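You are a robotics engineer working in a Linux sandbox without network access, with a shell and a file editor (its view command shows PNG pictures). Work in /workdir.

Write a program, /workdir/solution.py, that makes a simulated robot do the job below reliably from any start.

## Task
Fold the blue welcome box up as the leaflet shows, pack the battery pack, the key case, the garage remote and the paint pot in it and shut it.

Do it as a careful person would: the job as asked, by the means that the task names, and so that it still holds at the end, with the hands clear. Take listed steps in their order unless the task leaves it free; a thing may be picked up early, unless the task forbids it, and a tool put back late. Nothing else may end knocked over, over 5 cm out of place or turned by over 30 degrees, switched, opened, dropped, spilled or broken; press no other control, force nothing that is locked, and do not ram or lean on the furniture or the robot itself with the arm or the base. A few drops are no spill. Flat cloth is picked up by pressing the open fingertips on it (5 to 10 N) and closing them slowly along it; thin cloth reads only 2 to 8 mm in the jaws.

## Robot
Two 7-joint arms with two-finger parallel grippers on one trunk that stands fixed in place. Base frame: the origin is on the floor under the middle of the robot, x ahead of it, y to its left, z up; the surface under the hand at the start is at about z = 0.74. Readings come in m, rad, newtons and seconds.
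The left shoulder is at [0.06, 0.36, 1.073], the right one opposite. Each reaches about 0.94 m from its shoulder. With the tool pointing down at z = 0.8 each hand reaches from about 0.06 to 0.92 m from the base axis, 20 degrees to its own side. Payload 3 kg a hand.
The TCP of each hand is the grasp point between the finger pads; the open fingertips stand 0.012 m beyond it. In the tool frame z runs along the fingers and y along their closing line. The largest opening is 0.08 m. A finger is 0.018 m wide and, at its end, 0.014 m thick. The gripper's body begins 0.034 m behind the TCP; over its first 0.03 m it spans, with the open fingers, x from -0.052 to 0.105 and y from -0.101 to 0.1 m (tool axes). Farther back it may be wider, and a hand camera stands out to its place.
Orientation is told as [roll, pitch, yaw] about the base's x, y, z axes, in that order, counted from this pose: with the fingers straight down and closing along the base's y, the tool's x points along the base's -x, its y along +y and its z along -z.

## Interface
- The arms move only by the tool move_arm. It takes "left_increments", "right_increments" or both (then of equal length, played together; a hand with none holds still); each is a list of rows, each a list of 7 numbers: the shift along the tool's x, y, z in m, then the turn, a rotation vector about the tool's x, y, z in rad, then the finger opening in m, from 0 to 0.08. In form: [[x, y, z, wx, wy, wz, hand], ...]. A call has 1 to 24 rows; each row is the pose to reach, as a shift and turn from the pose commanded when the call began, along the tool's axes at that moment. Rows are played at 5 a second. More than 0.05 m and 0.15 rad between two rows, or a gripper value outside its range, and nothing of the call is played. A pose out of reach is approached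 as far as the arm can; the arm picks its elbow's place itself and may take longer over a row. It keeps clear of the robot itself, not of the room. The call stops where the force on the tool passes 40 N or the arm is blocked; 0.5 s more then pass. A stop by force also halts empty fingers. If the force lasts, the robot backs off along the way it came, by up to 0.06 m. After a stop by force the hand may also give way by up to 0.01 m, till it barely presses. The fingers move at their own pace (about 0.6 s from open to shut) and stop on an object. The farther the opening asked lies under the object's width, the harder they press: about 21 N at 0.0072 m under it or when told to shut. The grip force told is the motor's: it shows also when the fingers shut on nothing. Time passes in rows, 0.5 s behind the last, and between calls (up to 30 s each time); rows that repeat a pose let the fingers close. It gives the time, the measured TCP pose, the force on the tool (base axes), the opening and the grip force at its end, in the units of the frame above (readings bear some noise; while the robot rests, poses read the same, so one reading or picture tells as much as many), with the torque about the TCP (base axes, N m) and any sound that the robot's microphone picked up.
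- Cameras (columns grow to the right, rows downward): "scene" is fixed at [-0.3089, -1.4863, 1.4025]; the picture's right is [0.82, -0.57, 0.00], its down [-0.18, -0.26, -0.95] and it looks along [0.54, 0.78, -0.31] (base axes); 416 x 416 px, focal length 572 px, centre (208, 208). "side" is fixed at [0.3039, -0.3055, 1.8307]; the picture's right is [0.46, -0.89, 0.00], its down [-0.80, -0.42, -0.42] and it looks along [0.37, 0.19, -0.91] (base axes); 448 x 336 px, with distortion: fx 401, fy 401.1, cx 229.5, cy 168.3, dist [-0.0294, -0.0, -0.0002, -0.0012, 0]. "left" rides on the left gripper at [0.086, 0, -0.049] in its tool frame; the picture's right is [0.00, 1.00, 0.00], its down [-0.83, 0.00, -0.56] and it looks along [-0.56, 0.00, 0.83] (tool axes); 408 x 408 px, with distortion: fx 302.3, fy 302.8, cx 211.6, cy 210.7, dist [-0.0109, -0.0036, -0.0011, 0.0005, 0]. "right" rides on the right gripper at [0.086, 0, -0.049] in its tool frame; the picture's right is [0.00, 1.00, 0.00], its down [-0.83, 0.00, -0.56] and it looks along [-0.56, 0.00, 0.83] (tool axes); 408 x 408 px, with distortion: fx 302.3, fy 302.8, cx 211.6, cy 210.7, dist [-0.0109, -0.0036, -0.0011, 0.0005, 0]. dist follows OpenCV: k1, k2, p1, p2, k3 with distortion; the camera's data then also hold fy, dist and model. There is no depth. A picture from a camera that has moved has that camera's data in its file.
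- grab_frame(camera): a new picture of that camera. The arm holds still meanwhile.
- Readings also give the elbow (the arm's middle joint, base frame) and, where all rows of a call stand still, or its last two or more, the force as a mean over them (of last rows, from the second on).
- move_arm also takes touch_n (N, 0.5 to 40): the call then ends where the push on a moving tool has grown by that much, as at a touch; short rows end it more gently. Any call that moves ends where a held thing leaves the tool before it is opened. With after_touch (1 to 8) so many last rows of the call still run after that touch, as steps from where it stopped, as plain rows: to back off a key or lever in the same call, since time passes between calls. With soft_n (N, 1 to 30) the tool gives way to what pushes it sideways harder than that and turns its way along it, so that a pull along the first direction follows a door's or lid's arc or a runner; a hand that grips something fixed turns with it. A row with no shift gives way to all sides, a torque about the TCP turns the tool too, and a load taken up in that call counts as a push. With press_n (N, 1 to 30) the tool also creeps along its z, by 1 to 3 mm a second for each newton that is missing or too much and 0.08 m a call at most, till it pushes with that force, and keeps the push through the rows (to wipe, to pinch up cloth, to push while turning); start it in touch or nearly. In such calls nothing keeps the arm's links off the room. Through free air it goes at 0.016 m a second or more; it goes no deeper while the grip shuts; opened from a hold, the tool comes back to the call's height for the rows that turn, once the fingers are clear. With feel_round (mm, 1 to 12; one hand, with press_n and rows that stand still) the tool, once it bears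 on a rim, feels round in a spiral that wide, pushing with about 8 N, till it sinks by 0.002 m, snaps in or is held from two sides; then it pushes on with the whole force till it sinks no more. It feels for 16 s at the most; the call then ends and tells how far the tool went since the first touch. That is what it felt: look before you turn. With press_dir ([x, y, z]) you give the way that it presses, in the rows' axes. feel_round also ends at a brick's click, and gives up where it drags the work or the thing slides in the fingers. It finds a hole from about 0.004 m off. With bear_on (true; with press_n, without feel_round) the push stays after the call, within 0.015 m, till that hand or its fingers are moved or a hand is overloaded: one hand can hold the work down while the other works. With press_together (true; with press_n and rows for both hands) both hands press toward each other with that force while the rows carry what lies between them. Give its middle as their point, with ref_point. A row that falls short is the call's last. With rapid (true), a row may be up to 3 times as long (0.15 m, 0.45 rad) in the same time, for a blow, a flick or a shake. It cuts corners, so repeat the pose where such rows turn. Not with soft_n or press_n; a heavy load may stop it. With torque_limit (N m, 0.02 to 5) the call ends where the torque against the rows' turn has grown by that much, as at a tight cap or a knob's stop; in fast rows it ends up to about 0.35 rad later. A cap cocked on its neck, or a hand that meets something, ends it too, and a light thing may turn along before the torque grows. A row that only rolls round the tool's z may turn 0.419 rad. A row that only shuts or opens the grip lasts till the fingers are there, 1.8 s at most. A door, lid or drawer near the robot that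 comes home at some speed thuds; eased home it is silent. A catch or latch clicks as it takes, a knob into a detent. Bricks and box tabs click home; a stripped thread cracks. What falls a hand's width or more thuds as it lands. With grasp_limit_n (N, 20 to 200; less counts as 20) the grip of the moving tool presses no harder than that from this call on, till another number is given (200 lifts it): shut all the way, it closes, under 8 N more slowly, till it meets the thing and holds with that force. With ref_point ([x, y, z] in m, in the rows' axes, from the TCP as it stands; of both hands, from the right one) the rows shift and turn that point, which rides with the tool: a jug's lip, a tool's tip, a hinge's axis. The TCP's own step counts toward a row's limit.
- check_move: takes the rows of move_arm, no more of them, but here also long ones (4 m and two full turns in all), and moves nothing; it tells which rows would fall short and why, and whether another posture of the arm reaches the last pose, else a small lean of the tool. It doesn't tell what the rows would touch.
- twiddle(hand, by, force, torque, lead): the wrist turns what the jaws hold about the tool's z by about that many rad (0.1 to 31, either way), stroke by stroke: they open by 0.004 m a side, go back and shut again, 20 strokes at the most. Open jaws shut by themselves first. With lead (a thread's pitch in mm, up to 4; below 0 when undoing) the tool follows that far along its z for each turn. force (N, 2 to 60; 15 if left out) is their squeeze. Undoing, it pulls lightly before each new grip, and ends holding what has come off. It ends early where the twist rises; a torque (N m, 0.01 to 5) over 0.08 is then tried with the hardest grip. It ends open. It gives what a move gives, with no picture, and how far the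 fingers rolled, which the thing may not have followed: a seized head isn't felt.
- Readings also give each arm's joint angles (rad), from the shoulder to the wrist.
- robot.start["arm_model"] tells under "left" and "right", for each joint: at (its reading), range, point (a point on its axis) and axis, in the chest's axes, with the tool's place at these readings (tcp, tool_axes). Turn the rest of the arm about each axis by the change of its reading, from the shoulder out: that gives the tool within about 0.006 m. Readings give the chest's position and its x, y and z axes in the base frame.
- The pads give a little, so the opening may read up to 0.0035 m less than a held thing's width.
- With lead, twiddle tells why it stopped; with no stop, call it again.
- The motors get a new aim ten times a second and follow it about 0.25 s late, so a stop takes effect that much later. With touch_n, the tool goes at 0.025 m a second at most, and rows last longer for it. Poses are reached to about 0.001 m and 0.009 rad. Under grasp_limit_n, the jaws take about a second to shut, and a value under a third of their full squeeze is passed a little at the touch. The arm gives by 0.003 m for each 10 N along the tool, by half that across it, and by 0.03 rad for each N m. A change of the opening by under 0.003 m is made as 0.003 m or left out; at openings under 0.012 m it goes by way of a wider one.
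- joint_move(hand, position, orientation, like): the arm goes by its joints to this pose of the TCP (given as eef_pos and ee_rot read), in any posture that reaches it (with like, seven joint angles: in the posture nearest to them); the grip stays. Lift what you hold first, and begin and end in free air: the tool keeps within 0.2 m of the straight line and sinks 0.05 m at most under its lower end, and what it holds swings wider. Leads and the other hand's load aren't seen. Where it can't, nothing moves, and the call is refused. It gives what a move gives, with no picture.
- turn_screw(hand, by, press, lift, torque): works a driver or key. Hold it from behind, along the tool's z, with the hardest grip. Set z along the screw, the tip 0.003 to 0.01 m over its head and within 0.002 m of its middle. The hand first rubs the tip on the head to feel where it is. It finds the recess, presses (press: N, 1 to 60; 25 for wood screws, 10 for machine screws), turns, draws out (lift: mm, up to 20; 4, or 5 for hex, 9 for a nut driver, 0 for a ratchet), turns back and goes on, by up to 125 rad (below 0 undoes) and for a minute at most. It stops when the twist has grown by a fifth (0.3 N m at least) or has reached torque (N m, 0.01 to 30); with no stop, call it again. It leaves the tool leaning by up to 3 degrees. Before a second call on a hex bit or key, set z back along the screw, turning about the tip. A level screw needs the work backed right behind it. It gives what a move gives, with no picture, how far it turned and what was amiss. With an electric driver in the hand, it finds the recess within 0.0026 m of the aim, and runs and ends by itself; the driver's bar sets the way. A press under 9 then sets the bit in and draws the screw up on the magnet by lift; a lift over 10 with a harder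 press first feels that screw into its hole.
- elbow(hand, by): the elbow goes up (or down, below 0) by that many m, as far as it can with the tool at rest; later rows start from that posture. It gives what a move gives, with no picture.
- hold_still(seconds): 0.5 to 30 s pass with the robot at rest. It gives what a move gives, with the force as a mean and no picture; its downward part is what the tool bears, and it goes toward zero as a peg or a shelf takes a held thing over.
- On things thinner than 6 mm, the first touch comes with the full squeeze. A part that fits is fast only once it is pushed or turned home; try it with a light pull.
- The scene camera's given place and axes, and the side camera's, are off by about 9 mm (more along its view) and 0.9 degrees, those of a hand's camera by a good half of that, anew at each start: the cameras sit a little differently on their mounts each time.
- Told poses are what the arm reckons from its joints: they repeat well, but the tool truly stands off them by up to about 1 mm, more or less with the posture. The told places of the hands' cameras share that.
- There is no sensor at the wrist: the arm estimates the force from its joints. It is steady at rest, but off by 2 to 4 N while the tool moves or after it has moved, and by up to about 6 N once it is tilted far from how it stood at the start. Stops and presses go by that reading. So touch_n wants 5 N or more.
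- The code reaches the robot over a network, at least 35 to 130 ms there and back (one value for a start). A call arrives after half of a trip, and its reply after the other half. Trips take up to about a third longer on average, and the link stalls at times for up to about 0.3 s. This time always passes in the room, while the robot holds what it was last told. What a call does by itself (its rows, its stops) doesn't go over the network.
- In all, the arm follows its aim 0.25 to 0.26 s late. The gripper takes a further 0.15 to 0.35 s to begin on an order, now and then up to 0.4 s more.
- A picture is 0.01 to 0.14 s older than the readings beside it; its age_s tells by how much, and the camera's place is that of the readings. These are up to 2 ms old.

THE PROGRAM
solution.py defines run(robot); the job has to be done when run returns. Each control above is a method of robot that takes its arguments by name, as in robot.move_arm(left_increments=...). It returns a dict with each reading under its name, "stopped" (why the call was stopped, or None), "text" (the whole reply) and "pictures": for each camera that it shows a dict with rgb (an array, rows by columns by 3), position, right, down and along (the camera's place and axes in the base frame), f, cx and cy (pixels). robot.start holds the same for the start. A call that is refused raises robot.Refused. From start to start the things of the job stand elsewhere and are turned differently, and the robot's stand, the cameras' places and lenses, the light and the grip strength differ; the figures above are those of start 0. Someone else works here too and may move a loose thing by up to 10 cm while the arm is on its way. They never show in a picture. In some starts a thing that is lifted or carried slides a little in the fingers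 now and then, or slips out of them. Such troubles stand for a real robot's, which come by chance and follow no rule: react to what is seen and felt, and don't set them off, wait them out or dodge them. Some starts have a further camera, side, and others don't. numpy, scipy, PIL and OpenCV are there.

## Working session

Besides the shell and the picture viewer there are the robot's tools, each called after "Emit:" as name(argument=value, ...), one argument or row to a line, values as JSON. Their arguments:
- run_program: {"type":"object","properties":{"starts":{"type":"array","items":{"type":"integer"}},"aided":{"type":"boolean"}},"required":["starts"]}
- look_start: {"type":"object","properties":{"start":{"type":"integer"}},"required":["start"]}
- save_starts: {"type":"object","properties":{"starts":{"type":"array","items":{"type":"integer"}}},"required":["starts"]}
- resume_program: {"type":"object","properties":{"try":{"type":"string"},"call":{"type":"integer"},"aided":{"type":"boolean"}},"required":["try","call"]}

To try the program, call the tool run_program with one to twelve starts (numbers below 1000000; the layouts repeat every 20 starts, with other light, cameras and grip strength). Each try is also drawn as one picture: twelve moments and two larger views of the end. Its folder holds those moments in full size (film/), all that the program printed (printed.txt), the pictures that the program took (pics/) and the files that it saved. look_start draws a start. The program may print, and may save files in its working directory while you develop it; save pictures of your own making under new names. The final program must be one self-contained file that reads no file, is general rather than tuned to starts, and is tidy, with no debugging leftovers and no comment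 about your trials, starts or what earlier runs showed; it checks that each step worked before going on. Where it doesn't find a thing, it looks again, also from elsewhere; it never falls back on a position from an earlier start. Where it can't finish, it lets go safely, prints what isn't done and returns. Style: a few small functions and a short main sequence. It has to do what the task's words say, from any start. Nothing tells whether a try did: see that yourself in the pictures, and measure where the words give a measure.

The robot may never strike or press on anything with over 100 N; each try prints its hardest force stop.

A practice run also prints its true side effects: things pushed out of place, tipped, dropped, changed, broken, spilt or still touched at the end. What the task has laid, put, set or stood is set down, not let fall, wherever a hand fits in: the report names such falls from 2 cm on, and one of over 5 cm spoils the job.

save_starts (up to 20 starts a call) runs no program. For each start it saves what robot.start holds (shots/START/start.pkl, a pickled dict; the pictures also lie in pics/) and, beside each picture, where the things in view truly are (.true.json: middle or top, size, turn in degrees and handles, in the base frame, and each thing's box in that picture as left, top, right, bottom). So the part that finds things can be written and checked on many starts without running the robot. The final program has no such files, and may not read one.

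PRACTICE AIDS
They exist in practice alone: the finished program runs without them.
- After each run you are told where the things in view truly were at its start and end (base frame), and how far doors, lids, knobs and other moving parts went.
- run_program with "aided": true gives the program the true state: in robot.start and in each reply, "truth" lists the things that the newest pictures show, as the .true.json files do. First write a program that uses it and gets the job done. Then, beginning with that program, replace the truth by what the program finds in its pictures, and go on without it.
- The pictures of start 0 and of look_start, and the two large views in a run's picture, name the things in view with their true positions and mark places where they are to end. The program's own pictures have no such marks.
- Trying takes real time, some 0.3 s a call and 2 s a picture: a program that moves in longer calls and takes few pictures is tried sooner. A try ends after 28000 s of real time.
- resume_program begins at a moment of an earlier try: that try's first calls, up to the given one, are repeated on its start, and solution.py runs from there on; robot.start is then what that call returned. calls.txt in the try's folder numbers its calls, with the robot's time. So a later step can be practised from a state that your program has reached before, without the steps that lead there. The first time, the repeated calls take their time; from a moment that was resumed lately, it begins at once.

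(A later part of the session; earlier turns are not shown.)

```bash
cd /workdir && wc -l src/*.py && cat src/a_motion.py src/b_box.py
```

```text
  137 src/a_motion.py
   83 src/b_box.py
  191 src/c_vision.py
   98 src/d_job.py
  214 src/e_place.py
  214 src/f_fold.py
   84 src/g_shut.py
   76 src/h_main.py
 1097 total
"""Fold the blue welcome box, pack the four things in it and shut it.

Lengths are in mm and angles in degrees; heights count from the table top.
A hand's pose is (middle between its fingertips, tool axes, finger opening).
"""
from collections import namedtuple
from contextlib import suppress
from copy import copy
from functools import partial
from itertools import product

import cv2
import numpy as np
from scipy.ndimage import map_coordinates
from scipy.optimize import least_squares
from scipy.spatial import ConvexHull
from scipy.spatial.transform import Rotation

X, Y, Z = np.eye(3)
DOWN = np.diag([-1.0, 1.0, -1.0])
TABLE = 740.0
TIP = 12.0  # from the TCP to the fingertips
HALF_WIDTH = 8.8  # of a finger
THICKNESS = 14.0  # of a finger
SIDE = {"left": 1, "right": -1}


class Failure(Exception):
    """A step could not be done."""


def rot(axis, angle):
    return Rotation.from_rotvec(np.radians(angle) * np.asarray(axis, float)).as_matrix()


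def vec(*values):
    return np.array(values, float)


def ramp(value, *knots):
    """Piecewise linear function through the given (value, result) pairs."""
    return np.interp(value, *zip(*knots))


# ---------------------------------------------------------------- motion


def from_shoulder(points):
    """How far places are from the nearer shoulder. An upright hand cannot come nearer than 300."""
    return np.hypot(points[..., 0] - 60, np.abs(points[..., 1]) - 360)


class Arms:
    """Turns absolute poses into the relative rows of move_arm."""

    def __init__(self, robot):
        self.robot, self.reply = robot, robot.start
        self.aim, self.readings, self.clicks = {}, {}, 0
        for hand in SIDE:
            self.resync(hand, 80)

    def measured(self, hand):
        axes = Rotation.from_euler("xyz", self.reply[hand + "_ee_rot"]).as_matrix() @ DOWN
        return 1000 * np.array(self.reply[hand + "_eef_pos"]) - TABLE * Z + TIP * axes[:, 2], axes

    def gap(self, hand):
        return 1000 * self.reply[hand + "_finger_gap"]

    def give(self, hand):
        """How far something pushes the fingertips off their aim."""
        return self.measured(hand)[0] - self.aim[hand][0]

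    def resync(self, hand, gap):
        self.aim[hand], self.readings[hand] = (*self.measured(hand), gap), 1

    def trim(self, hand):
        """Corrects the reckoned aim by a reading that was taken in free air."""
        (place, axes, gap), (true_place, true_axes) = self.aim[hand], self.measured(hand)
        self.readings[hand] += 1
        turn = Rotation.from_matrix(true_axes @ axes.T).as_rotvec() / self.readings[hand]
        place = place + (true_place - place) / min(self.readings[hand], 3)
        self.aim[hand] = place, Rotation.from_rotvec(turn).as_matrix() @ axes, gap

    def row(self, hand, pose):
        (origin, frame, _), (place, axes, gap) = self.aim[hand], pose
        shift = frame.T @ (place - origin - TIP * (axes - frame)[:, 2]) / 1000
        return np.r_[shift, Rotation.from_matrix(frame.T @ axes).as_rotvec(), gap / 1000].tolist()

    def subdivide(self, paths, step):
        rows = {hand: [self.aim[hand]] for hand in paths}
        for goals in zip(*paths.values()):
            legs = [(rows[hand], *rows[hand][-1][:2], *goal) for hand, goal in zip(paths, goals)]
            legs = [(out, p, q - p, a, Rotation.from_matrix(a.T @ b).as_rotvec(), gap) for out, p, a, q, b, gap in legs]
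            count = 1 + int(max(max(np.linalg.norm(leg[2]) / step, np.linalg.norm(leg[4]) / 0.14) for leg in legs))
            for out, place, shift, axes, turn, gap in legs:
                for part in np.arange(1, count + 1) / count:
                    out.append((place + part * shift, axes @ Rotation.from_rotvec(part * turn).as_matrix(), gap))
        return {hand: poses[1:] for hand, poses in rows.items()}

    def move(self, paths, step=40, **options):
        """Plays {hand: [poses]} together, at no more than step mm a row."""
        rows = self.subdivide(paths, step)
        while any(rows.values()):
            call = {hand + "_increments": [self.row(hand, pose) for pose in rows[hand][:24]] for hand in rows}
            self.reply = self.robot.move_arm(**call, **options)
            self.clicks += self.reply["text"].count("click")
            stopped = self.reply["stopped"]
            short = [hand for hand in rows if hand + " hand out of reach" in self.reply["text"]]
            for hand in rows:
                self.aim[hand] = rows[hand][:24][-1]
                rows[hand] = rows[hand][24:]
            for hand in SIDE if stopped else short:
                self.resync(hand, self.aim[hand][2])
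            if stopped or short:
                raise Failure(stopped or f"a pose is out of the {short[0]} hand's reach")

    def lift(self, height=120, hands=SIDE):
        """Raises those hands straight up that are lower."""
        low = {hand: self.aim[hand] for hand in hands if self.aim[hand][0][2] < height - 2}
        self.move({hand: [(vec(*place[:2], height), axes, gap)] for hand, (place, axes, gap) in low.items()})

    def settle(self, hand, spread):
        """Rows let the elbow drift. This sets it anew, by the third joint's angle in rad: above 0 is outward."""
        joints = self.reply[hand + "_joint angles"]
        if abs(joints[2] - spread) > 0.2:
            like = [joints[0] + joints[2] - spread, joints[1] * np.cos(joints[2]), spread,
                    joints[3], 0, joints[5], joints[6] + joints[4] * np.cos(joints[5])]
            where = {"position": self.reply[hand + "_eef_pos"], "orientation": self.reply[hand + "_ee_rot"]}
            with suppress(self.robot.Refused):
                self.reply = self.robot.joint_move(hand=hand, like=vec(*like).tolist(), **where)
                self.resync(hand, self.aim[hand][2])

    def hover(self, poses):
        """Moves the hands through free air."""
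        self.move({hand: [pose] for hand, pose in poses.items()})
        for hand in poses:
            self.trim(hand)


# ---------------------------------------------------------------- the box


def symmetric(*corners):
    return [*corners, *[(-x, y) for x, y in corners[::-1]]]


def cut_panels():
    """name: (parent, point on the crease, way from the crease outward, corners), on the flat blank."""
    panels = {
        "bottom": (None, (0, 0), Y, symmetric((93, -98), (93, 98))),
        "front wall": ("bottom", (0, -96.5), -Y, symmetric((93, -96.5), (93, -146))),
        "wall top": ("front wall", (0, -144.5), -Y, symmetric((88.5, -144.5), (88.5, -152.9))),
        "inner wall": ("wall top", (0, -151.4), -Y, symmetric((89, -151.4), (86.1, -198.3))),
        "back wall": ("bottom", (0, 96.5), Y, symmetric((93, 96.5), (93, 146))),
        "lid": ("back wall", (0, 144.6), Y, symmetric((88.5, 144.6), (88.5, 328.5))),
        "flap": ("lid", (0, 327.5), Y, symmetric((82.6, 327.5), (70.6, 367.8))),
    }
    for where, sign in SIGN.items():
        for name, parent, (x, y), way, corners in (
            ("tab", "inner wall", (50, -199), -Y, [(33, -198), (35, -201.3), (66, -201.3), (68, -198)]),
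            ("side", "bottom", (91.5, 0), sign * X, [(91.5, -94.6), (139.9, -94.6), (139.9, 94.6), (91.5, 94.6)]),
            ("front ear", where + " side", (112, -93.2), -Y,
             [(95, -93.2), (95, -153.6), (128, -153.6), (138, -133.7), (138, -93.2)]),
            ("back ear", where + " side", (132, 93.1), Y,
             [(95, 93.1), (138, 93.1), (138, 128.3), (128, 148.6), (95, 148.6)]),
            ("wing", "lid", (87, 296), sign * X,
             [(87, 149.4), (100, 154.7), (110, 165), (118, 177), (127.4, 195), (127.4, 305.6), (87, 322)]),
        ):
            panels[f"{where} {name}"] = parent, (sign * x, y), way, [(sign * a, b) for a, b in corners]
    return panels


def rim(corners, spacing):
    """Points along the edges of a polygon that lies on the table."""
    lines = zip(np.array(corners), np.roll(corners, 1, axis=0))
    flat = np.vstack([np.linspace(a, b, 1 + int(np.linalg.norm(b - a) / spacing), False) for a, b in lines])
    return np.c_[flat, np.full(len(flat), CARD / 2)]


CARD = 3.0
SIGN = {"near": -1, "far": 1}
PANELS = cut_panels()
EARS = [f"{where} {end} ear" for end in ("front", "back") for where in SIGN]
WINGS = [where + " wing" for where in SIGN]
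CORNERS = {name: rim(panel[3], np.inf) for name, panel in PANELS.items()}
EDGES = {name: rim(panel[3], 5) for name, panel in PANELS.items()}


class Box:
    """Where the box lies and how far it is folded. Its x points away from the robot and its y to the lid."""

    def __init__(self):
        self.place = np.zeros(3)  # x, y, yaw
        self.lid_side = 1  # 1 with the lid to the robot's left, else -1
        self.angles = dict.fromkeys(PANELS, 0.0)

    def axes(self):
        return rot(Z, self.place[2]) * [1, self.lid_side, 1]

    def to_base(self, points):
        return points @ self.axes().T + vec(*self.place[:2], 0)

    def from_base(self, points):
        return (points - vec(*self.place[:2], 0)) @ self.axes()

    def moved(self, place):
        other = copy(self)
        other.place = place
        return other

    def folded(self, points=CORNERS, eye=1000 * Z):
        """Where the given points of each panel now are in the base frame, on the face that the eye sees."""
        frames, result = {None: (self.axes(), vec(*self.place[:2], 0))}, []
        for name, (parent, crease, way, _) in PANELS.items():
            (axes, origin), pivot = frames[parent], vec(*crease, CARD / 2)
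            turned, hinge = axes @ rot((way[1], -way[0], 0), self.angles[name]), origin + axes @ pivot
            frames[name] = turned, hinge - turned @ pivot
            face = CARD / 2 * np.clip((eye - hinge) @ turned[:, 2] / 10, -1, 1)
            result.append(hinge + (points[name] - pivot + face * Z) @ turned.T)
        return result
```

```bash
cd /workdir && cat src/c_vision.py
```

```text
# ---------------------------------------------------------------- seeing

CELL = 2.0  # of maps of the table
MAP_ORIGIN = vec(0, -900)
MAP = MAP_ORIGIN + CELL * np.stack(np.meshgrid(np.arange(550), np.arange(900)), axis=-1)
THINGS = {  # length, width, height
    "battery pack": (60, 53, 17),
    "key case": (70, 45, 18),
    "garage remote": (66, 34, 16),
    "paint pot": (42, 42, 20),
}


def at_height(points, z):
    return np.insert(np.asarray(points, float), 2, z, axis=-1)


def grown(mask, size):
    return cv2.dilate(mask.astype(np.uint8), np.ones((size, size))) > 0


def distance_to(mask):
    return np.clip(cv2.distanceTransform((~mask).astype(np.uint8), cv2.DIST_L2, 0) - 0.5, 0, 999)


def lookup(image, pixels):
    return map_coordinates(image, np.moveaxis(pixels, -1, 0)[::-1], order=1, mode="nearest")


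def on_map(chart, points):
    return lookup(np.float32(chart), (points[..., :2] - MAP_ORIGIN) / CELL)


def drawn(shapes, size=MAP.shape[:2], origin=MAP_ORIGIN):
    """A map of the convex hulls of the given sets of points."""
    image = np.zeros(size, np.uint8)
    for points in shapes:
        cv2.fillConvexPoly(image, cv2.convexHull(np.int32((points[:, :2] - origin) / CELL * 16)), 1, shift=4)
    return image > 0


class View:
    """A picture of a hand's camera, with its pixels sorted into card, table and the rest."""

    def __init__(self, picture, mount):
        self.picture, self.mount = picture, mount
        red, green, blue = cv2.split(cv2.GaussianBlur(np.float32(picture["rgb"]), (0, 0), 0.7) + 6)
        cool, redness = np.log(blue / np.sqrt(red * green)), np.log(red / green)
        woody = (cool > -0.6) & (cool < -0.2) & (green > 60)
        tone, light = (np.median(cool[woody]), np.median(green[woody])) if woody.any() else (-0.35, 150)
        warm = (cool < tone + ramp(green, (225, 0.15), (260, 0.25))) & (green > 0.4 * light)
        self.yellow = (cool < tone - 0.5) & (redness < 0.4) & (green > 0.25 * light)
        self.red = (redness > 0.4) & (red > 0.6 * light)
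        wood = warm & ~self.yellow & ~self.red
        self.card = (blue > red) & grown((cool > tone + 0.75) & (redness < -0.3), 5)
        self.table = ~self.card & (wood | grown(wood, 5) & grown(self.card, 7))
        self.off_edge = distance_to(self.card) - distance_to(self.table)

    def camera(self):
        axes = np.array([self.picture[key] for key in ("right", "down", "along")]).T
        place = 1000 * np.array(self.picture["position"]) - TABLE * Z + axes @ self.mount[:3]
        return place, axes @ rot(self.mount[3:], 1)

    def project(self, points):
        (place, axes), data = self.camera(), self.picture
        x, y, z = np.moveaxis((points - place) @ axes, -1, 0)
        x, y = np.clip([x, y] / np.maximum(z, 1), -1, 1)
        k1, k2, p1, p2, k3 = data.get("dist", np.zeros(5))
        r2 = x * x + y * y
        scale = 1 + r2 * (k1 + r2 * (k2 + r2 * k3)) + 2 * p1 * y + 2 * p2 * x
        return np.stack([data["cx"] + data["f"] * (x * scale + p2 * r2),
                         data["cy"] + data.get("fy", data["f"]) * (y * scale + p1 * r2)], axis=-1)

    def mapped(self, image, z=0, grid=MAP):
        """The image as it would look from straight above if all in it lay at height z."""
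        return cv2.remap(np.float32(image), np.float32(self.project(at_height(grid, z))), None, cv2.INTER_LINEAR)

    def votes(self):
        return self.mapped(1.0 * self.card - self.table)

    def shadows(self, box, points=CORNERS):
        """The places on the table that the points of each panel hide."""
        eye = self.camera()[0]
        return [(eye + (p - eye) * eye[2] / np.maximum(eye[2] - p[:, 2:], 10))[:, :2] for p in box.folded(points, eye)]

    def edges(self, box):
        return self.project(np.vstack(box.folded(EDGES, self.camera()[0])))

    def outline(self, box):
        """Which edge points should show against the table, and by how many pixels they miss."""
        pixels, flat = self.edges(box), np.vstack(self.shadows(box, EDGES))
        known = np.pad((self.card | self.table)[2:-2, 2:-2], 2)
        shown = lookup(distance_to(~known), pixels) > 2
        for shadow in self.shadows(box):
            shown &= (at_height(flat, 1) @ ConvexHull(shadow, qhull_options="QJ").equations.T).max(axis=1) > -0.1
        beside = grown(~grown(drawn(self.shadows(box)), 3), 7)
        shown &= on_map(beside, flat) > 0
        return np.flatnonzero(shown), np.abs(lookup(self.off_edge, pixels[shown]))


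def search_box(box, views):
    """Finds the box roughly, anywhere on the table."""
    votes = np.pad(np.clip(sum(view.votes() for view in views), -1, 1)[::2, ::2], 100)
    matches = []
    for yaw in range(0, 360, 3):
        shape = drawn(box.moved(vec(0, 0, yaw)).folded(), (402, 402), vec(-400, -400))[::2, ::2]
        template = np.float32(2.0 * shape - grown(shape, 15))
        _, score, _, cell = cv2.minMaxLoc(cv2.matchTemplate(votes, template, cv2.TM_CCORR))
        matches.append((score, *(MAP_ORIGIN + 2 * CELL * np.array(cell)), yaw))
    _, x, y, yaw = max(matches)
    box.place = vec(x, y, (yaw + 90) % 180 - 90)
    box.lid_side *= -1 if 90 <= yaw < 270 else 1


def search_angle(box, views, name, choices):
    """Sets a crease to the choice that suits the pictures best, or else what was expected of it."""
    expected, votes, scores = box.angles[name], [view.votes() for view in views], []
    for box.angles[name] in choices:
        agreement = sum(vote[drawn(view.shadows(box))].sum() for view, vote in zip(views, votes))
        scores.append(agreement - 0.5 * abs(box.angles[name] - expected))
    box.angles[name] = float(choices[np.argmax(scores)])


def fit_box(box, views, creases=(), mounts=()):
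    """Fits the box's place, the named creases and the given camera mounts to the card's outline."""
    prior = np.r_[box.place, [box.angles[name] for name in creases], np.zeros(6 * len(mounts))]
    spread = np.r_[50, 50, 20, [3] * len(creases), [5, 5, 5, 0.4, 0.4, 0.4] * len(mounts)]
    values = np.concatenate([prior[:3 + len(creases)], *mounts])

    def misses(values, chosen):
        box.place = values[:3].copy()
        box.angles.update(zip(creases, values[3:]))
        for mount, new in zip(mounts, values[3 + len(creases):].reshape(-1, 6)):
            mount[:] = new
        off = [lookup(view.off_edge, view.edges(box)[some]) for view, some in zip(views, chosen)]
        return np.concatenate([*off, (values - prior) / spread])

    for gate in (25, 12, 5, 2.5, 2):
        chosen = [some[miss < gate] for some, miss in (view.outline(box) for view in views)]
        values = least_squares(misses, values, loss="soft_l1", f_scale=gate / 3, max_nfev=12, args=[chosen]).x
        misses(values, chosen)
    return [view.outline(box)[1] < 1.5 for view in views]


def name_of(yellow, red, length, width):
    if yellow > 0.3:
        return "battery pack"
    if length < 56:
        return "paint pot"
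    return "garage remote" if red > 0.015 or width < 39 else "key case"


def find_things(views):
    """name: (middle, direction of the long side) of the things that lie clear in one of the pictures."""
    sightings = []
    for view in views:
        eye = view.camera()[0]
        grid = eye[:2] + np.stack(np.meshgrid(*2 * [np.arange(-550, 550)]), axis=-1)
        ground, yellow, red = cv2.split(view.mapped(np.dstack([view.table | view.card, view.yellow, view.red]), 11, grid))
        solid = cv2.morphologyEx(np.uint8(ground < 0.5), cv2.MORPH_OPEN, np.ones((3, 3)))
        for contour in cv2.findContours(solid, cv2.RETR_LIST, cv2.CHAIN_APPROX_SIMPLE)[0]:
            if 900 < -cv2.contourArea(contour, oriented=True) < 6000:
                middle, sides, turn = cv2.minAreaRect(contour)
                slant = (grid[0, 0] + middle - eye[:2]) / eye[2]
                sides = np.array(sides) - 15 * np.abs(slant @ rot(Z, turn)[:2, :2])
                blob = cv2.fillPoly(np.zeros_like(solid), [contour], 1) > 0
                name = name_of(yellow[blob].mean(), red[blob].mean(), sides.max(), sides.min())
                misfit = np.abs(np.sort(sides)[::-1] - THINGS[name][:2]).max()
                if misfit < 12:
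                    doubt = misfit + 10 * np.linalg.norm(slant)
                    sightings.append((doubt, name, grid[0, 0] + middle, turn + 90 * np.argmax(sides)))
    return {name: (middle, turn) for _, name, middle, turn in sorted(sightings, key=lambda seen: -seen[0])}


def largest(mask):
    labels = cv2.connectedComponents(np.uint8(mask))[1]
    return mask & (labels == np.bincount(labels[mask], minlength=1).argmax())


def map_table(box, views):
    """Two maps: how far a place is inside the table's edge, and how far from the leaflet and the walls."""
    wood, blank = sum(view.mapped(view.table) for view in views) > 0.5, grown(drawn(box.folded()), 9)
    patch = wood & largest(grown(~grown(~wood, 9), 9) | blank)
    if patch.sum() < 10000:
        raise Failure("the table is not to be seen")
    top = drawn([MAP[patch]])
    leaflet = np.maximum.accumulate(largest(~grown(~top, 15) & ~grown(wood | blank, 5)), axis=1)
    free = np.maximum.accumulate(grown(top, 25)[:, ::-1], axis=1)[:, ::-1] & ~grown(leaflet, 5)
    return [CELL * (distance_to(~mask) - distance_to(mask)) for mask in (top, free)]
```

```bash
cd /workdir && cat src/d_job.py src/e_place.py
```

```text
# ---------------------------------------------------------------- hands and eyes together

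FRONT, BACK = 90, -90  # the hands, by the end of the box they work at: the yaw that turns their camera outward


def pose(place, yaw, gap, lean=0, tilt=0):
    """At yaw 0 the fingers close along y. The wrist leans toward -y, and tilts away from the camera's side."""
    return vec(*place), rot(X, lean) @ rot(Z, yaw) @ rot(Y, tilt) @ DOWN, gap


class Job:
    """The robot and what it has found out. Poses are given in the box's frame."""

    def __init__(self, robot):
        self.robot, self.arms, self.box = robot, Arms(robot), Box()
        self.mounts = {hand: np.zeros(6) for hand in SIDE}  # how the cameras sit off their told places
        self.offsets = {hand: np.zeros(3) for hand in SIDE}  # where each hand feels the card, less where it is seen
        self.things, self.support, self.room, self.workplace = {}, None, None, None

    def hand(self, end):
        return "right" if end * self.box.lid_side > 0 else "left"

    def in_base(self, end, place, axes, gap):
        box = self.box
        return box.to_base(place) + self.offsets[self.hand(end)], box.axes() @ axes * [1, box.lid_side, 1], gap

    def move(self, paths, step=40, **options):
        paths = {self.hand(end): [self.in_base(end, *p) for p in path] for end, path in paths.items()}
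        self.arms.move(paths, step, **options)

    def hover(self, poses):
        self.arms.hover({self.hand(end): self.in_base(end, *p) for end, p in poses.items()})

    def reach(self, poses, height=85):
        """Brings the hands to free places, from above."""
        self.arms.lift(height, map(self.hand, poses))
        self.hover({end: (vec(*place[:2], max(place[2], height)), *rest) for end, (place, *rest) in poses.items()})
        self.move({end: [p] for end, p in poses.items()}, 25)

    def give(self, end):
        return self.arms.give(self.hand(end)) @ self.box.axes()

    def height(self, end):
        return self.arms.measured(self.hand(end))[0][2] - self.offsets[self.hand(end)][2]

    def bear(self, end, touch, force):
        """From the pose touch, pushes down with the force in N."""
        (place, axes, gap), lack = touch, force
        for _ in range(3):
            if lack > 3:
                place = place - lack / 3.4 * Z
                self.move({end: [(place, axes, gap)]}, 3.5)
                lack = force - self.arms.reply[self.hand(end) + "_force"][2]

    def press(self, end, spot, force, gap=80, yaw=None, lean=0):
        """Holds the flat card down on the table."""
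        level, yaw = CARD + HALF_WIDTH * abs(np.radians(lean)), end if yaw is None else yaw
        self.reach({end: pose((*spot, level + 5), yaw, gap, lean)})
        self.bear(end, pose((*spot, level), yaw, gap, lean), force)
        if self.give(end)[2] < force / 10 or self.height(end) > level + 3:
            raise Failure("the card does not lie flat under the fingers")
        self.offsets[self.hand(end)][2] += self.height(end) - level

    def look(self, hand):
        return View(self.robot.grab_frame(camera=hand)["pictures"][hand], self.mounts[hand])

    def overview(self, x=430):
        """Pictures of the whole table."""
        self.arms.lift()
        views = []
        for shift in (130, -130):
            self.arms.hover({hand: pose((x, 230 * side + shift, 440), 0, 80, tilt=10) for hand, side in SIDE.items()})
            views += [self.look(hand) for hand in SIDE]
        return views

    def close_view(self, ends=(FRONT, BACK), yaw=None):
        stands = {FRONT: (0, -170, 170), BACK: (0, 340, 170)} if yaw is None else {FRONT: (-30, -90, 170), BACK: (-30, 250, 170)}
        self.reach({end: pose(stands[end], end if yaw is None else yaw, 80) for end in ends})
        for end in ends:
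            self.arms.settle(self.hand(end), 0.6)
        return [self.look(self.hand(end)) for end in ends]

    def fit(self, views):
        bent = [name for name, angle in self.box.angles.items() if angle != 0]
        hits = np.concatenate(fit_box(self.box, views, bent))
        return hits.sum() > max(40, 0.6 * len(hits))

    def inspect(self, expected=(), ends=(FRONT, BACK)):
        """Looks where the box is now, and how far the creases stand that are expected at new angles."""
        self.box.angles.update(expected)
        views = self.close_view(ends)
        for name in expected:
            search_angle(self.box, views, name, np.arange(0, 111, 5))
        if not self.fit(views):
            raise Failure("the box does not look as it should")
        return views


# ---------------------------------------------------------------- carrying things

GRIP_HEIGHT, CARRY_HEIGHT = 6, 75
SPOTS = vec((-40, 43, 0), (40, -36, 0), (40, 43, 0), (-40, -36, 0))
HAND_OUTLINE = rim([(40, 101), (52, 0), (40, -101), (-40, -101), (-105, -30), (-105, 30), (-40, 101)], 30)


class Grip(namedtuple("Grip", "hand yaw tilt width opening")):
    def at(self, place, gap=0):
        return pose(place, self.yaw, gap, tilt=self.tilt)


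def look_around(job, wanted=THINGS):
    """Finds the wanted things, from further stands if need be."""
    job.things = {}
    for x in (430, 560, 340):
        seen = find_things(job.overview(x))
        job.things = {**{name: seen[name] for name in seen if on_map(job.room, seen[name][0][None]) > -20}, **job.things}
        if all(name in job.things for name in wanted):
            return
    raise Failure("not found: " + ", ".join(name for name in wanted if name not in job.things))


def footprint(job, name):
    (middle, turn), (length, width, _) = job.things[name], THINGS[name]
    return rim(symmetric((length / 2, -width / 2), (length / 2, width / 2)), 5) @ rot(Z, turn).T + vec(*middle, 0)


def choose_grip(job, name):
    """A grip that the arm can reach and that keeps off the leaflet, the box and the other things."""
    (middle, turn), (length, width, _) = job.things[name], THINGS[name]
    hand, middle = "left" if middle[1] > 0 else "right", vec(*middle, 0)
    card = np.vstack(job.box.folded(EDGES))
    obstacles = np.vstack([card[card[:, 2] > 8], Z, *[footprint(job, other) for other in job.things if other != name]])
    grips = []
    for offset, tilt in product(range(0, 360, 90 if length > width else 15), (0, 12, 24)):
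        twist = (turn + offset + 90 * SIDE[hand] + 180) % 360 - 180
        yaw, span = twist - 90 * SIDE[hand], length if offset % 180 else width
        axes = rot(Z, yaw)
        play = (np.abs((obstacles - middle) @ axes)[:, :2] - (HALF_WIDTH, span / 2 + THICKNESS)).max(axis=1).min()
        room = on_map(job.room, HAND_OUTLINE @ axes.T + middle).min() + 12
        stretch = from_shoulder(middle + 219 * axes @ rot(Y, tilt) @ Z) - 310
        merit = min(play, 14) + min(room, 0) + min(stretch, 0) - (span - width) / 8 - tilt / 4
        merit -= ramp(abs(twist), (0, 0), (135, 0.8), (180, 6))
        grips.append((merit, Grip(hand, yaw, tilt, span, np.clip(span + 2 * play - 6, span + 6, 80))))
    return max(grips)[1]


def lies_ready(job, name, hand):
    """Whether the thing still lies where it was last seen."""
    view, middle = job.look(hand), vec(*job.things[name][0], 0)
    points = middle + 0.85 * (footprint(job, name) - middle) + 9 * Z
    return lookup(np.float32(view.table | view.card), view.project(points)).mean() < 0.25


def approach(job, name):
    """Brings the open fingers just above a thing, and follows it if it is moved meanwhile."""
    arms = job.arms
    for _ in range(5):
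        expected, grip = job.things[name][0], choose_grip(job, name)
        arms.lift()
        arms.hover({hand: pose((430, 300 * side, 200), -90 * side, 80) for hand, side in SIDE.items() if hand != grip.hand})
        arms.hover({grip.hand: grip.at((*expected, 170), 80)})
        arms.settle(grip.hand, 0)
        seen = find_things([job.look(grip.hand)])
        if name not in seen:
            break
        job.things.update(seen)
        middle, new = seen[name][0], choose_grip(job, name)
        if np.linalg.norm(middle - expected) < 20 and new.hand == grip.hand:
            arms.hover({new.hand: new.at((*middle, CARRY_HEIGHT), new.opening)})
            arms.move({new.hand: [new.at((*middle, 32), new.opening)]}, 25)
            if lies_ready(job, name, new.hand):
                return new
    raise Failure(f"the {name} is no longer where it was")


def carry(job, name, spot, turn):
    """Picks a thing up and sets it down on the spot, its gripped width at the angle turn."""
    arms, grip = job.arms, approach(job, name)
    hand, middle, low = grip.hand, job.things[name][0], GRIP_HEIGHT + job.offsets[grip.hand][2]
    place = vec(*middle, low + CARD * on_map(drawn(job.box.folded()), middle[None])[0])
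    arms.move({hand: [grip.at(place, grip.opening)]}, 3, touch_n=10)
    arms.move({hand: [grip.at(place)]})
    if abs(arms.gap(hand) - grip.width) > 6:
        raise Failure(f"the fingers missed the {name}")
    arms.move({hand: [grip.at((*middle, CARRY_HEIGHT))]}, 25)
    grip, place = grip._replace(yaw=turn - 90 * SIDE[hand]), spot + low * Z
    arms.hover({hand: grip.at((*spot[:2], CARRY_HEIGHT))})
    arms.move({hand: [grip.at(place + 12 * Z)]}, 20)
    arms.move({hand: [grip.at(place)]}, 4)
    if abs(arms.gap(hand) - grip.width) > 6:
        raise Failure(f"the {name} has slipped out of the fingers")
    arms.move({hand: [grip.at(place, min(grip.width + 8, 80))]})
    arms.lift(85, [hand])
    job.things[name] = spot[:2], turn + 90 * (grip.width == THINGS[name][1])
    return hand


def park(job, name, zone):
    """Sets a thing down on the nearest free place outside the zone."""
    middle, others = job.things[name][0], drawn([footprint(job, other) for other in job.things if other != name])
    margins = [job.support - 60, job.room - 110, CELL * distance_to(zone) - 60, CELL * distance_to(others) - 75,
               from_shoulder(MAP) - 380, 680 - from_shoulder(MAP), MAP[..., 1] * np.sign(middle[1])]
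    cost = np.linalg.norm(MAP - middle, axis=-1) + (np.minimum(margins, 0) ** 2).sum(axis=0)
    carry(job, name, vec(*MAP.reshape(-1, 2)[cost.argmin()], 0), 0)


def is_inside(job, name):
    return name in job.things and np.abs(job.box.from_base(vec(*job.things[name][0], 0))).max() < 75


def pack(job, name):
    if name not in job.things:
        look_around(job, [name])
    grip = choose_grip(job, name)
    if grip.tilt or grip.width > THINGS[name][1]:
        park(job, name, drawn([job.box.to_base(WORK_AREA)]))
    others = np.array([middle for other, (middle, _) in job.things.items() if other != name] + [(0, 0)])
    spot = max(job.box.to_base(SPOTS), key=lambda p: min(np.linalg.norm(others - p[:2], axis=1).min(), 70))
    hand = carry(job, name, spot + CARD * Z, job.box.place[2])
    job.arms.lift(230, [hand])
    del job.things[name]
    job.things.update(find_things([job.look(hand)]))
    if not is_inside(job, name):
        raise Failure(f"the {name} is not to be seen in the box")


# ---------------------------------------------------------------- getting ready

WORK_AREA = at_height(symmetric((45, -275), (165, -180), (165, 330), (75, 400)), 0)
TRAY_AREA = at_height(symmetric((30, -135), (110, -110), (165, 330)), 0)


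def survey(job):
    """Finds the blank, the table and the things; the blank's outline also tells how the cameras sit."""
    views, mounts = job.overview(), list(job.mounts.values())
    search_box(job.box, views)
    if np.concatenate(fit_box(job.box, views, mounts=mounts)).sum() < 300:
        raise Failure("the blank is not to be seen")
    close = job.close_view(yaw=0) + job.close_view()
    if any(hits.sum() < 0.6 * len(hits) for hits in fit_box(job.box, views + close, mounts=mounts)):
        raise Failure("the pictures of the blank do not agree")
    job.support, job.room = map_table(job.box, views)
    job.things = find_things(views)


def aside(box):
    """The box slid lengthwise until its lid lies before the robot, where both arms can work on it side by side."""
    return box.moved(vec(*box.to_base((-200 - box.place[1] * box.lid_side) * Y)[:2], box.place[2]))


def choose_workplace(job):
    """A place for the blank in easy reach, with room for the hands at the leaflet and for the elbows."""
    things = [footprint(job, name) for name in job.things]

    def cost(place):
        box = job.box.moved(place)
        hands = on_map(job.room, box.to_base(at_height([(210, -200), (215, -100), (228, 0), (235, 100), (235, 200), (205, 330)], 0)))
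        elbows = on_map(job.room, box.to_base(vec((-100, 600, 0), (-100, -640, 0))))
        edges = on_map(job.support, box.to_base(vec((-140, -160, 0), (-140, 320, 0))))
        stretch = from_shoulder(box.to_base(vec((-116, -165, 0), (-101, 245, 0), (0, 385, 0)))) - 340
        lack = np.minimum(np.r_[hands.min(), elbows / 3, edges / 4, stretch / 4], 0)
        return lack @ lack + np.abs(place - (520, -50 * box.lid_side, 0)) @ (0.4, 0.2, 2)

    def in_the_way(place):
        box = job.box.moved(place)
        zone = grown(drawn([box.to_base(WORK_AREA), aside(box).to_base(TRAY_AREA)]), 9)
        return sum(on_map(zone, points).any() for points in things)

    places = sorted((vec(*place) for place in product(range(390, 600, 10), range(-140, 141, 20), range(-12, 13, 3))), key=cost)
    return min(places[:150], key=lambda place: cost(place) + 20 * in_the_way(place))


def make_room(job):
    """Chooses where to fold, and moves the things that lie there or on the way."""
    if len(job.things) < len(THINGS):
        look_around(job)
    job.workplace = choose_workplace(job)
    box, there = job.box, job.box.moved(job.workplace)
    swept = [panel for place in np.linspace(box.place, there.place, 12) for panel in box.moved(place).folded()]
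    finger = vec(-124, 165 * PANELS[handle(job)][2][1], 0) + rim(symmetric((30, -20), (30, 20)), np.inf)
    zone = drawn([*swept, box.to_base(finger), there.to_base(WORK_AREA), aside(there).to_base(TRAY_AREA)])
    for name in THINGS:
        if CELL * on_map(distance_to(zone), footprint(job, name)).min() < 8:
            park(job, name, zone)
    job.inspect()


def handle(job):
    """The ear by which the blank is slid: away from the leaflet, well on the table and within reach."""
    ears = job.box.to_base(vec((-116, -150, 0), (-132, 145, 0)))
    margins = np.min([on_map(job.support, ears), from_shoulder(ears) - 305, (40, 39)], axis=0)
    return ("near front ear", "near back ear")[margins.argmax()]


def slide(job, end, grip, goal):
    """Pinches upright card and slides the box to the goal by it."""
    box, path = job.box, []
    job.reach({-end: pose((0, 300 * np.sign(end), 200), -end, 80), end: pose(grip, 0, 46)})
    job.move({end: [pose(grip, 0, 0)]})
    for box.place in np.linspace(box.place, goal, 12):
        path.append(job.in_base(end, *pose(grip, 0, 0)))
    job.arms.move({job.hand(end): path}, 12)
    job.move({end: [pose(grip, 0, 40)]})
    job.inspect()
    if (np.abs(box.place - goal) > (8, 12, 2.5)).any():
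        raise Failure("the box did not follow the hand")


def slide_blank(job, ear):
    slide(job, FRONT if "front" in ear else BACK, (-116, PANELS[ear][1][1], 25), job.workplace)
```

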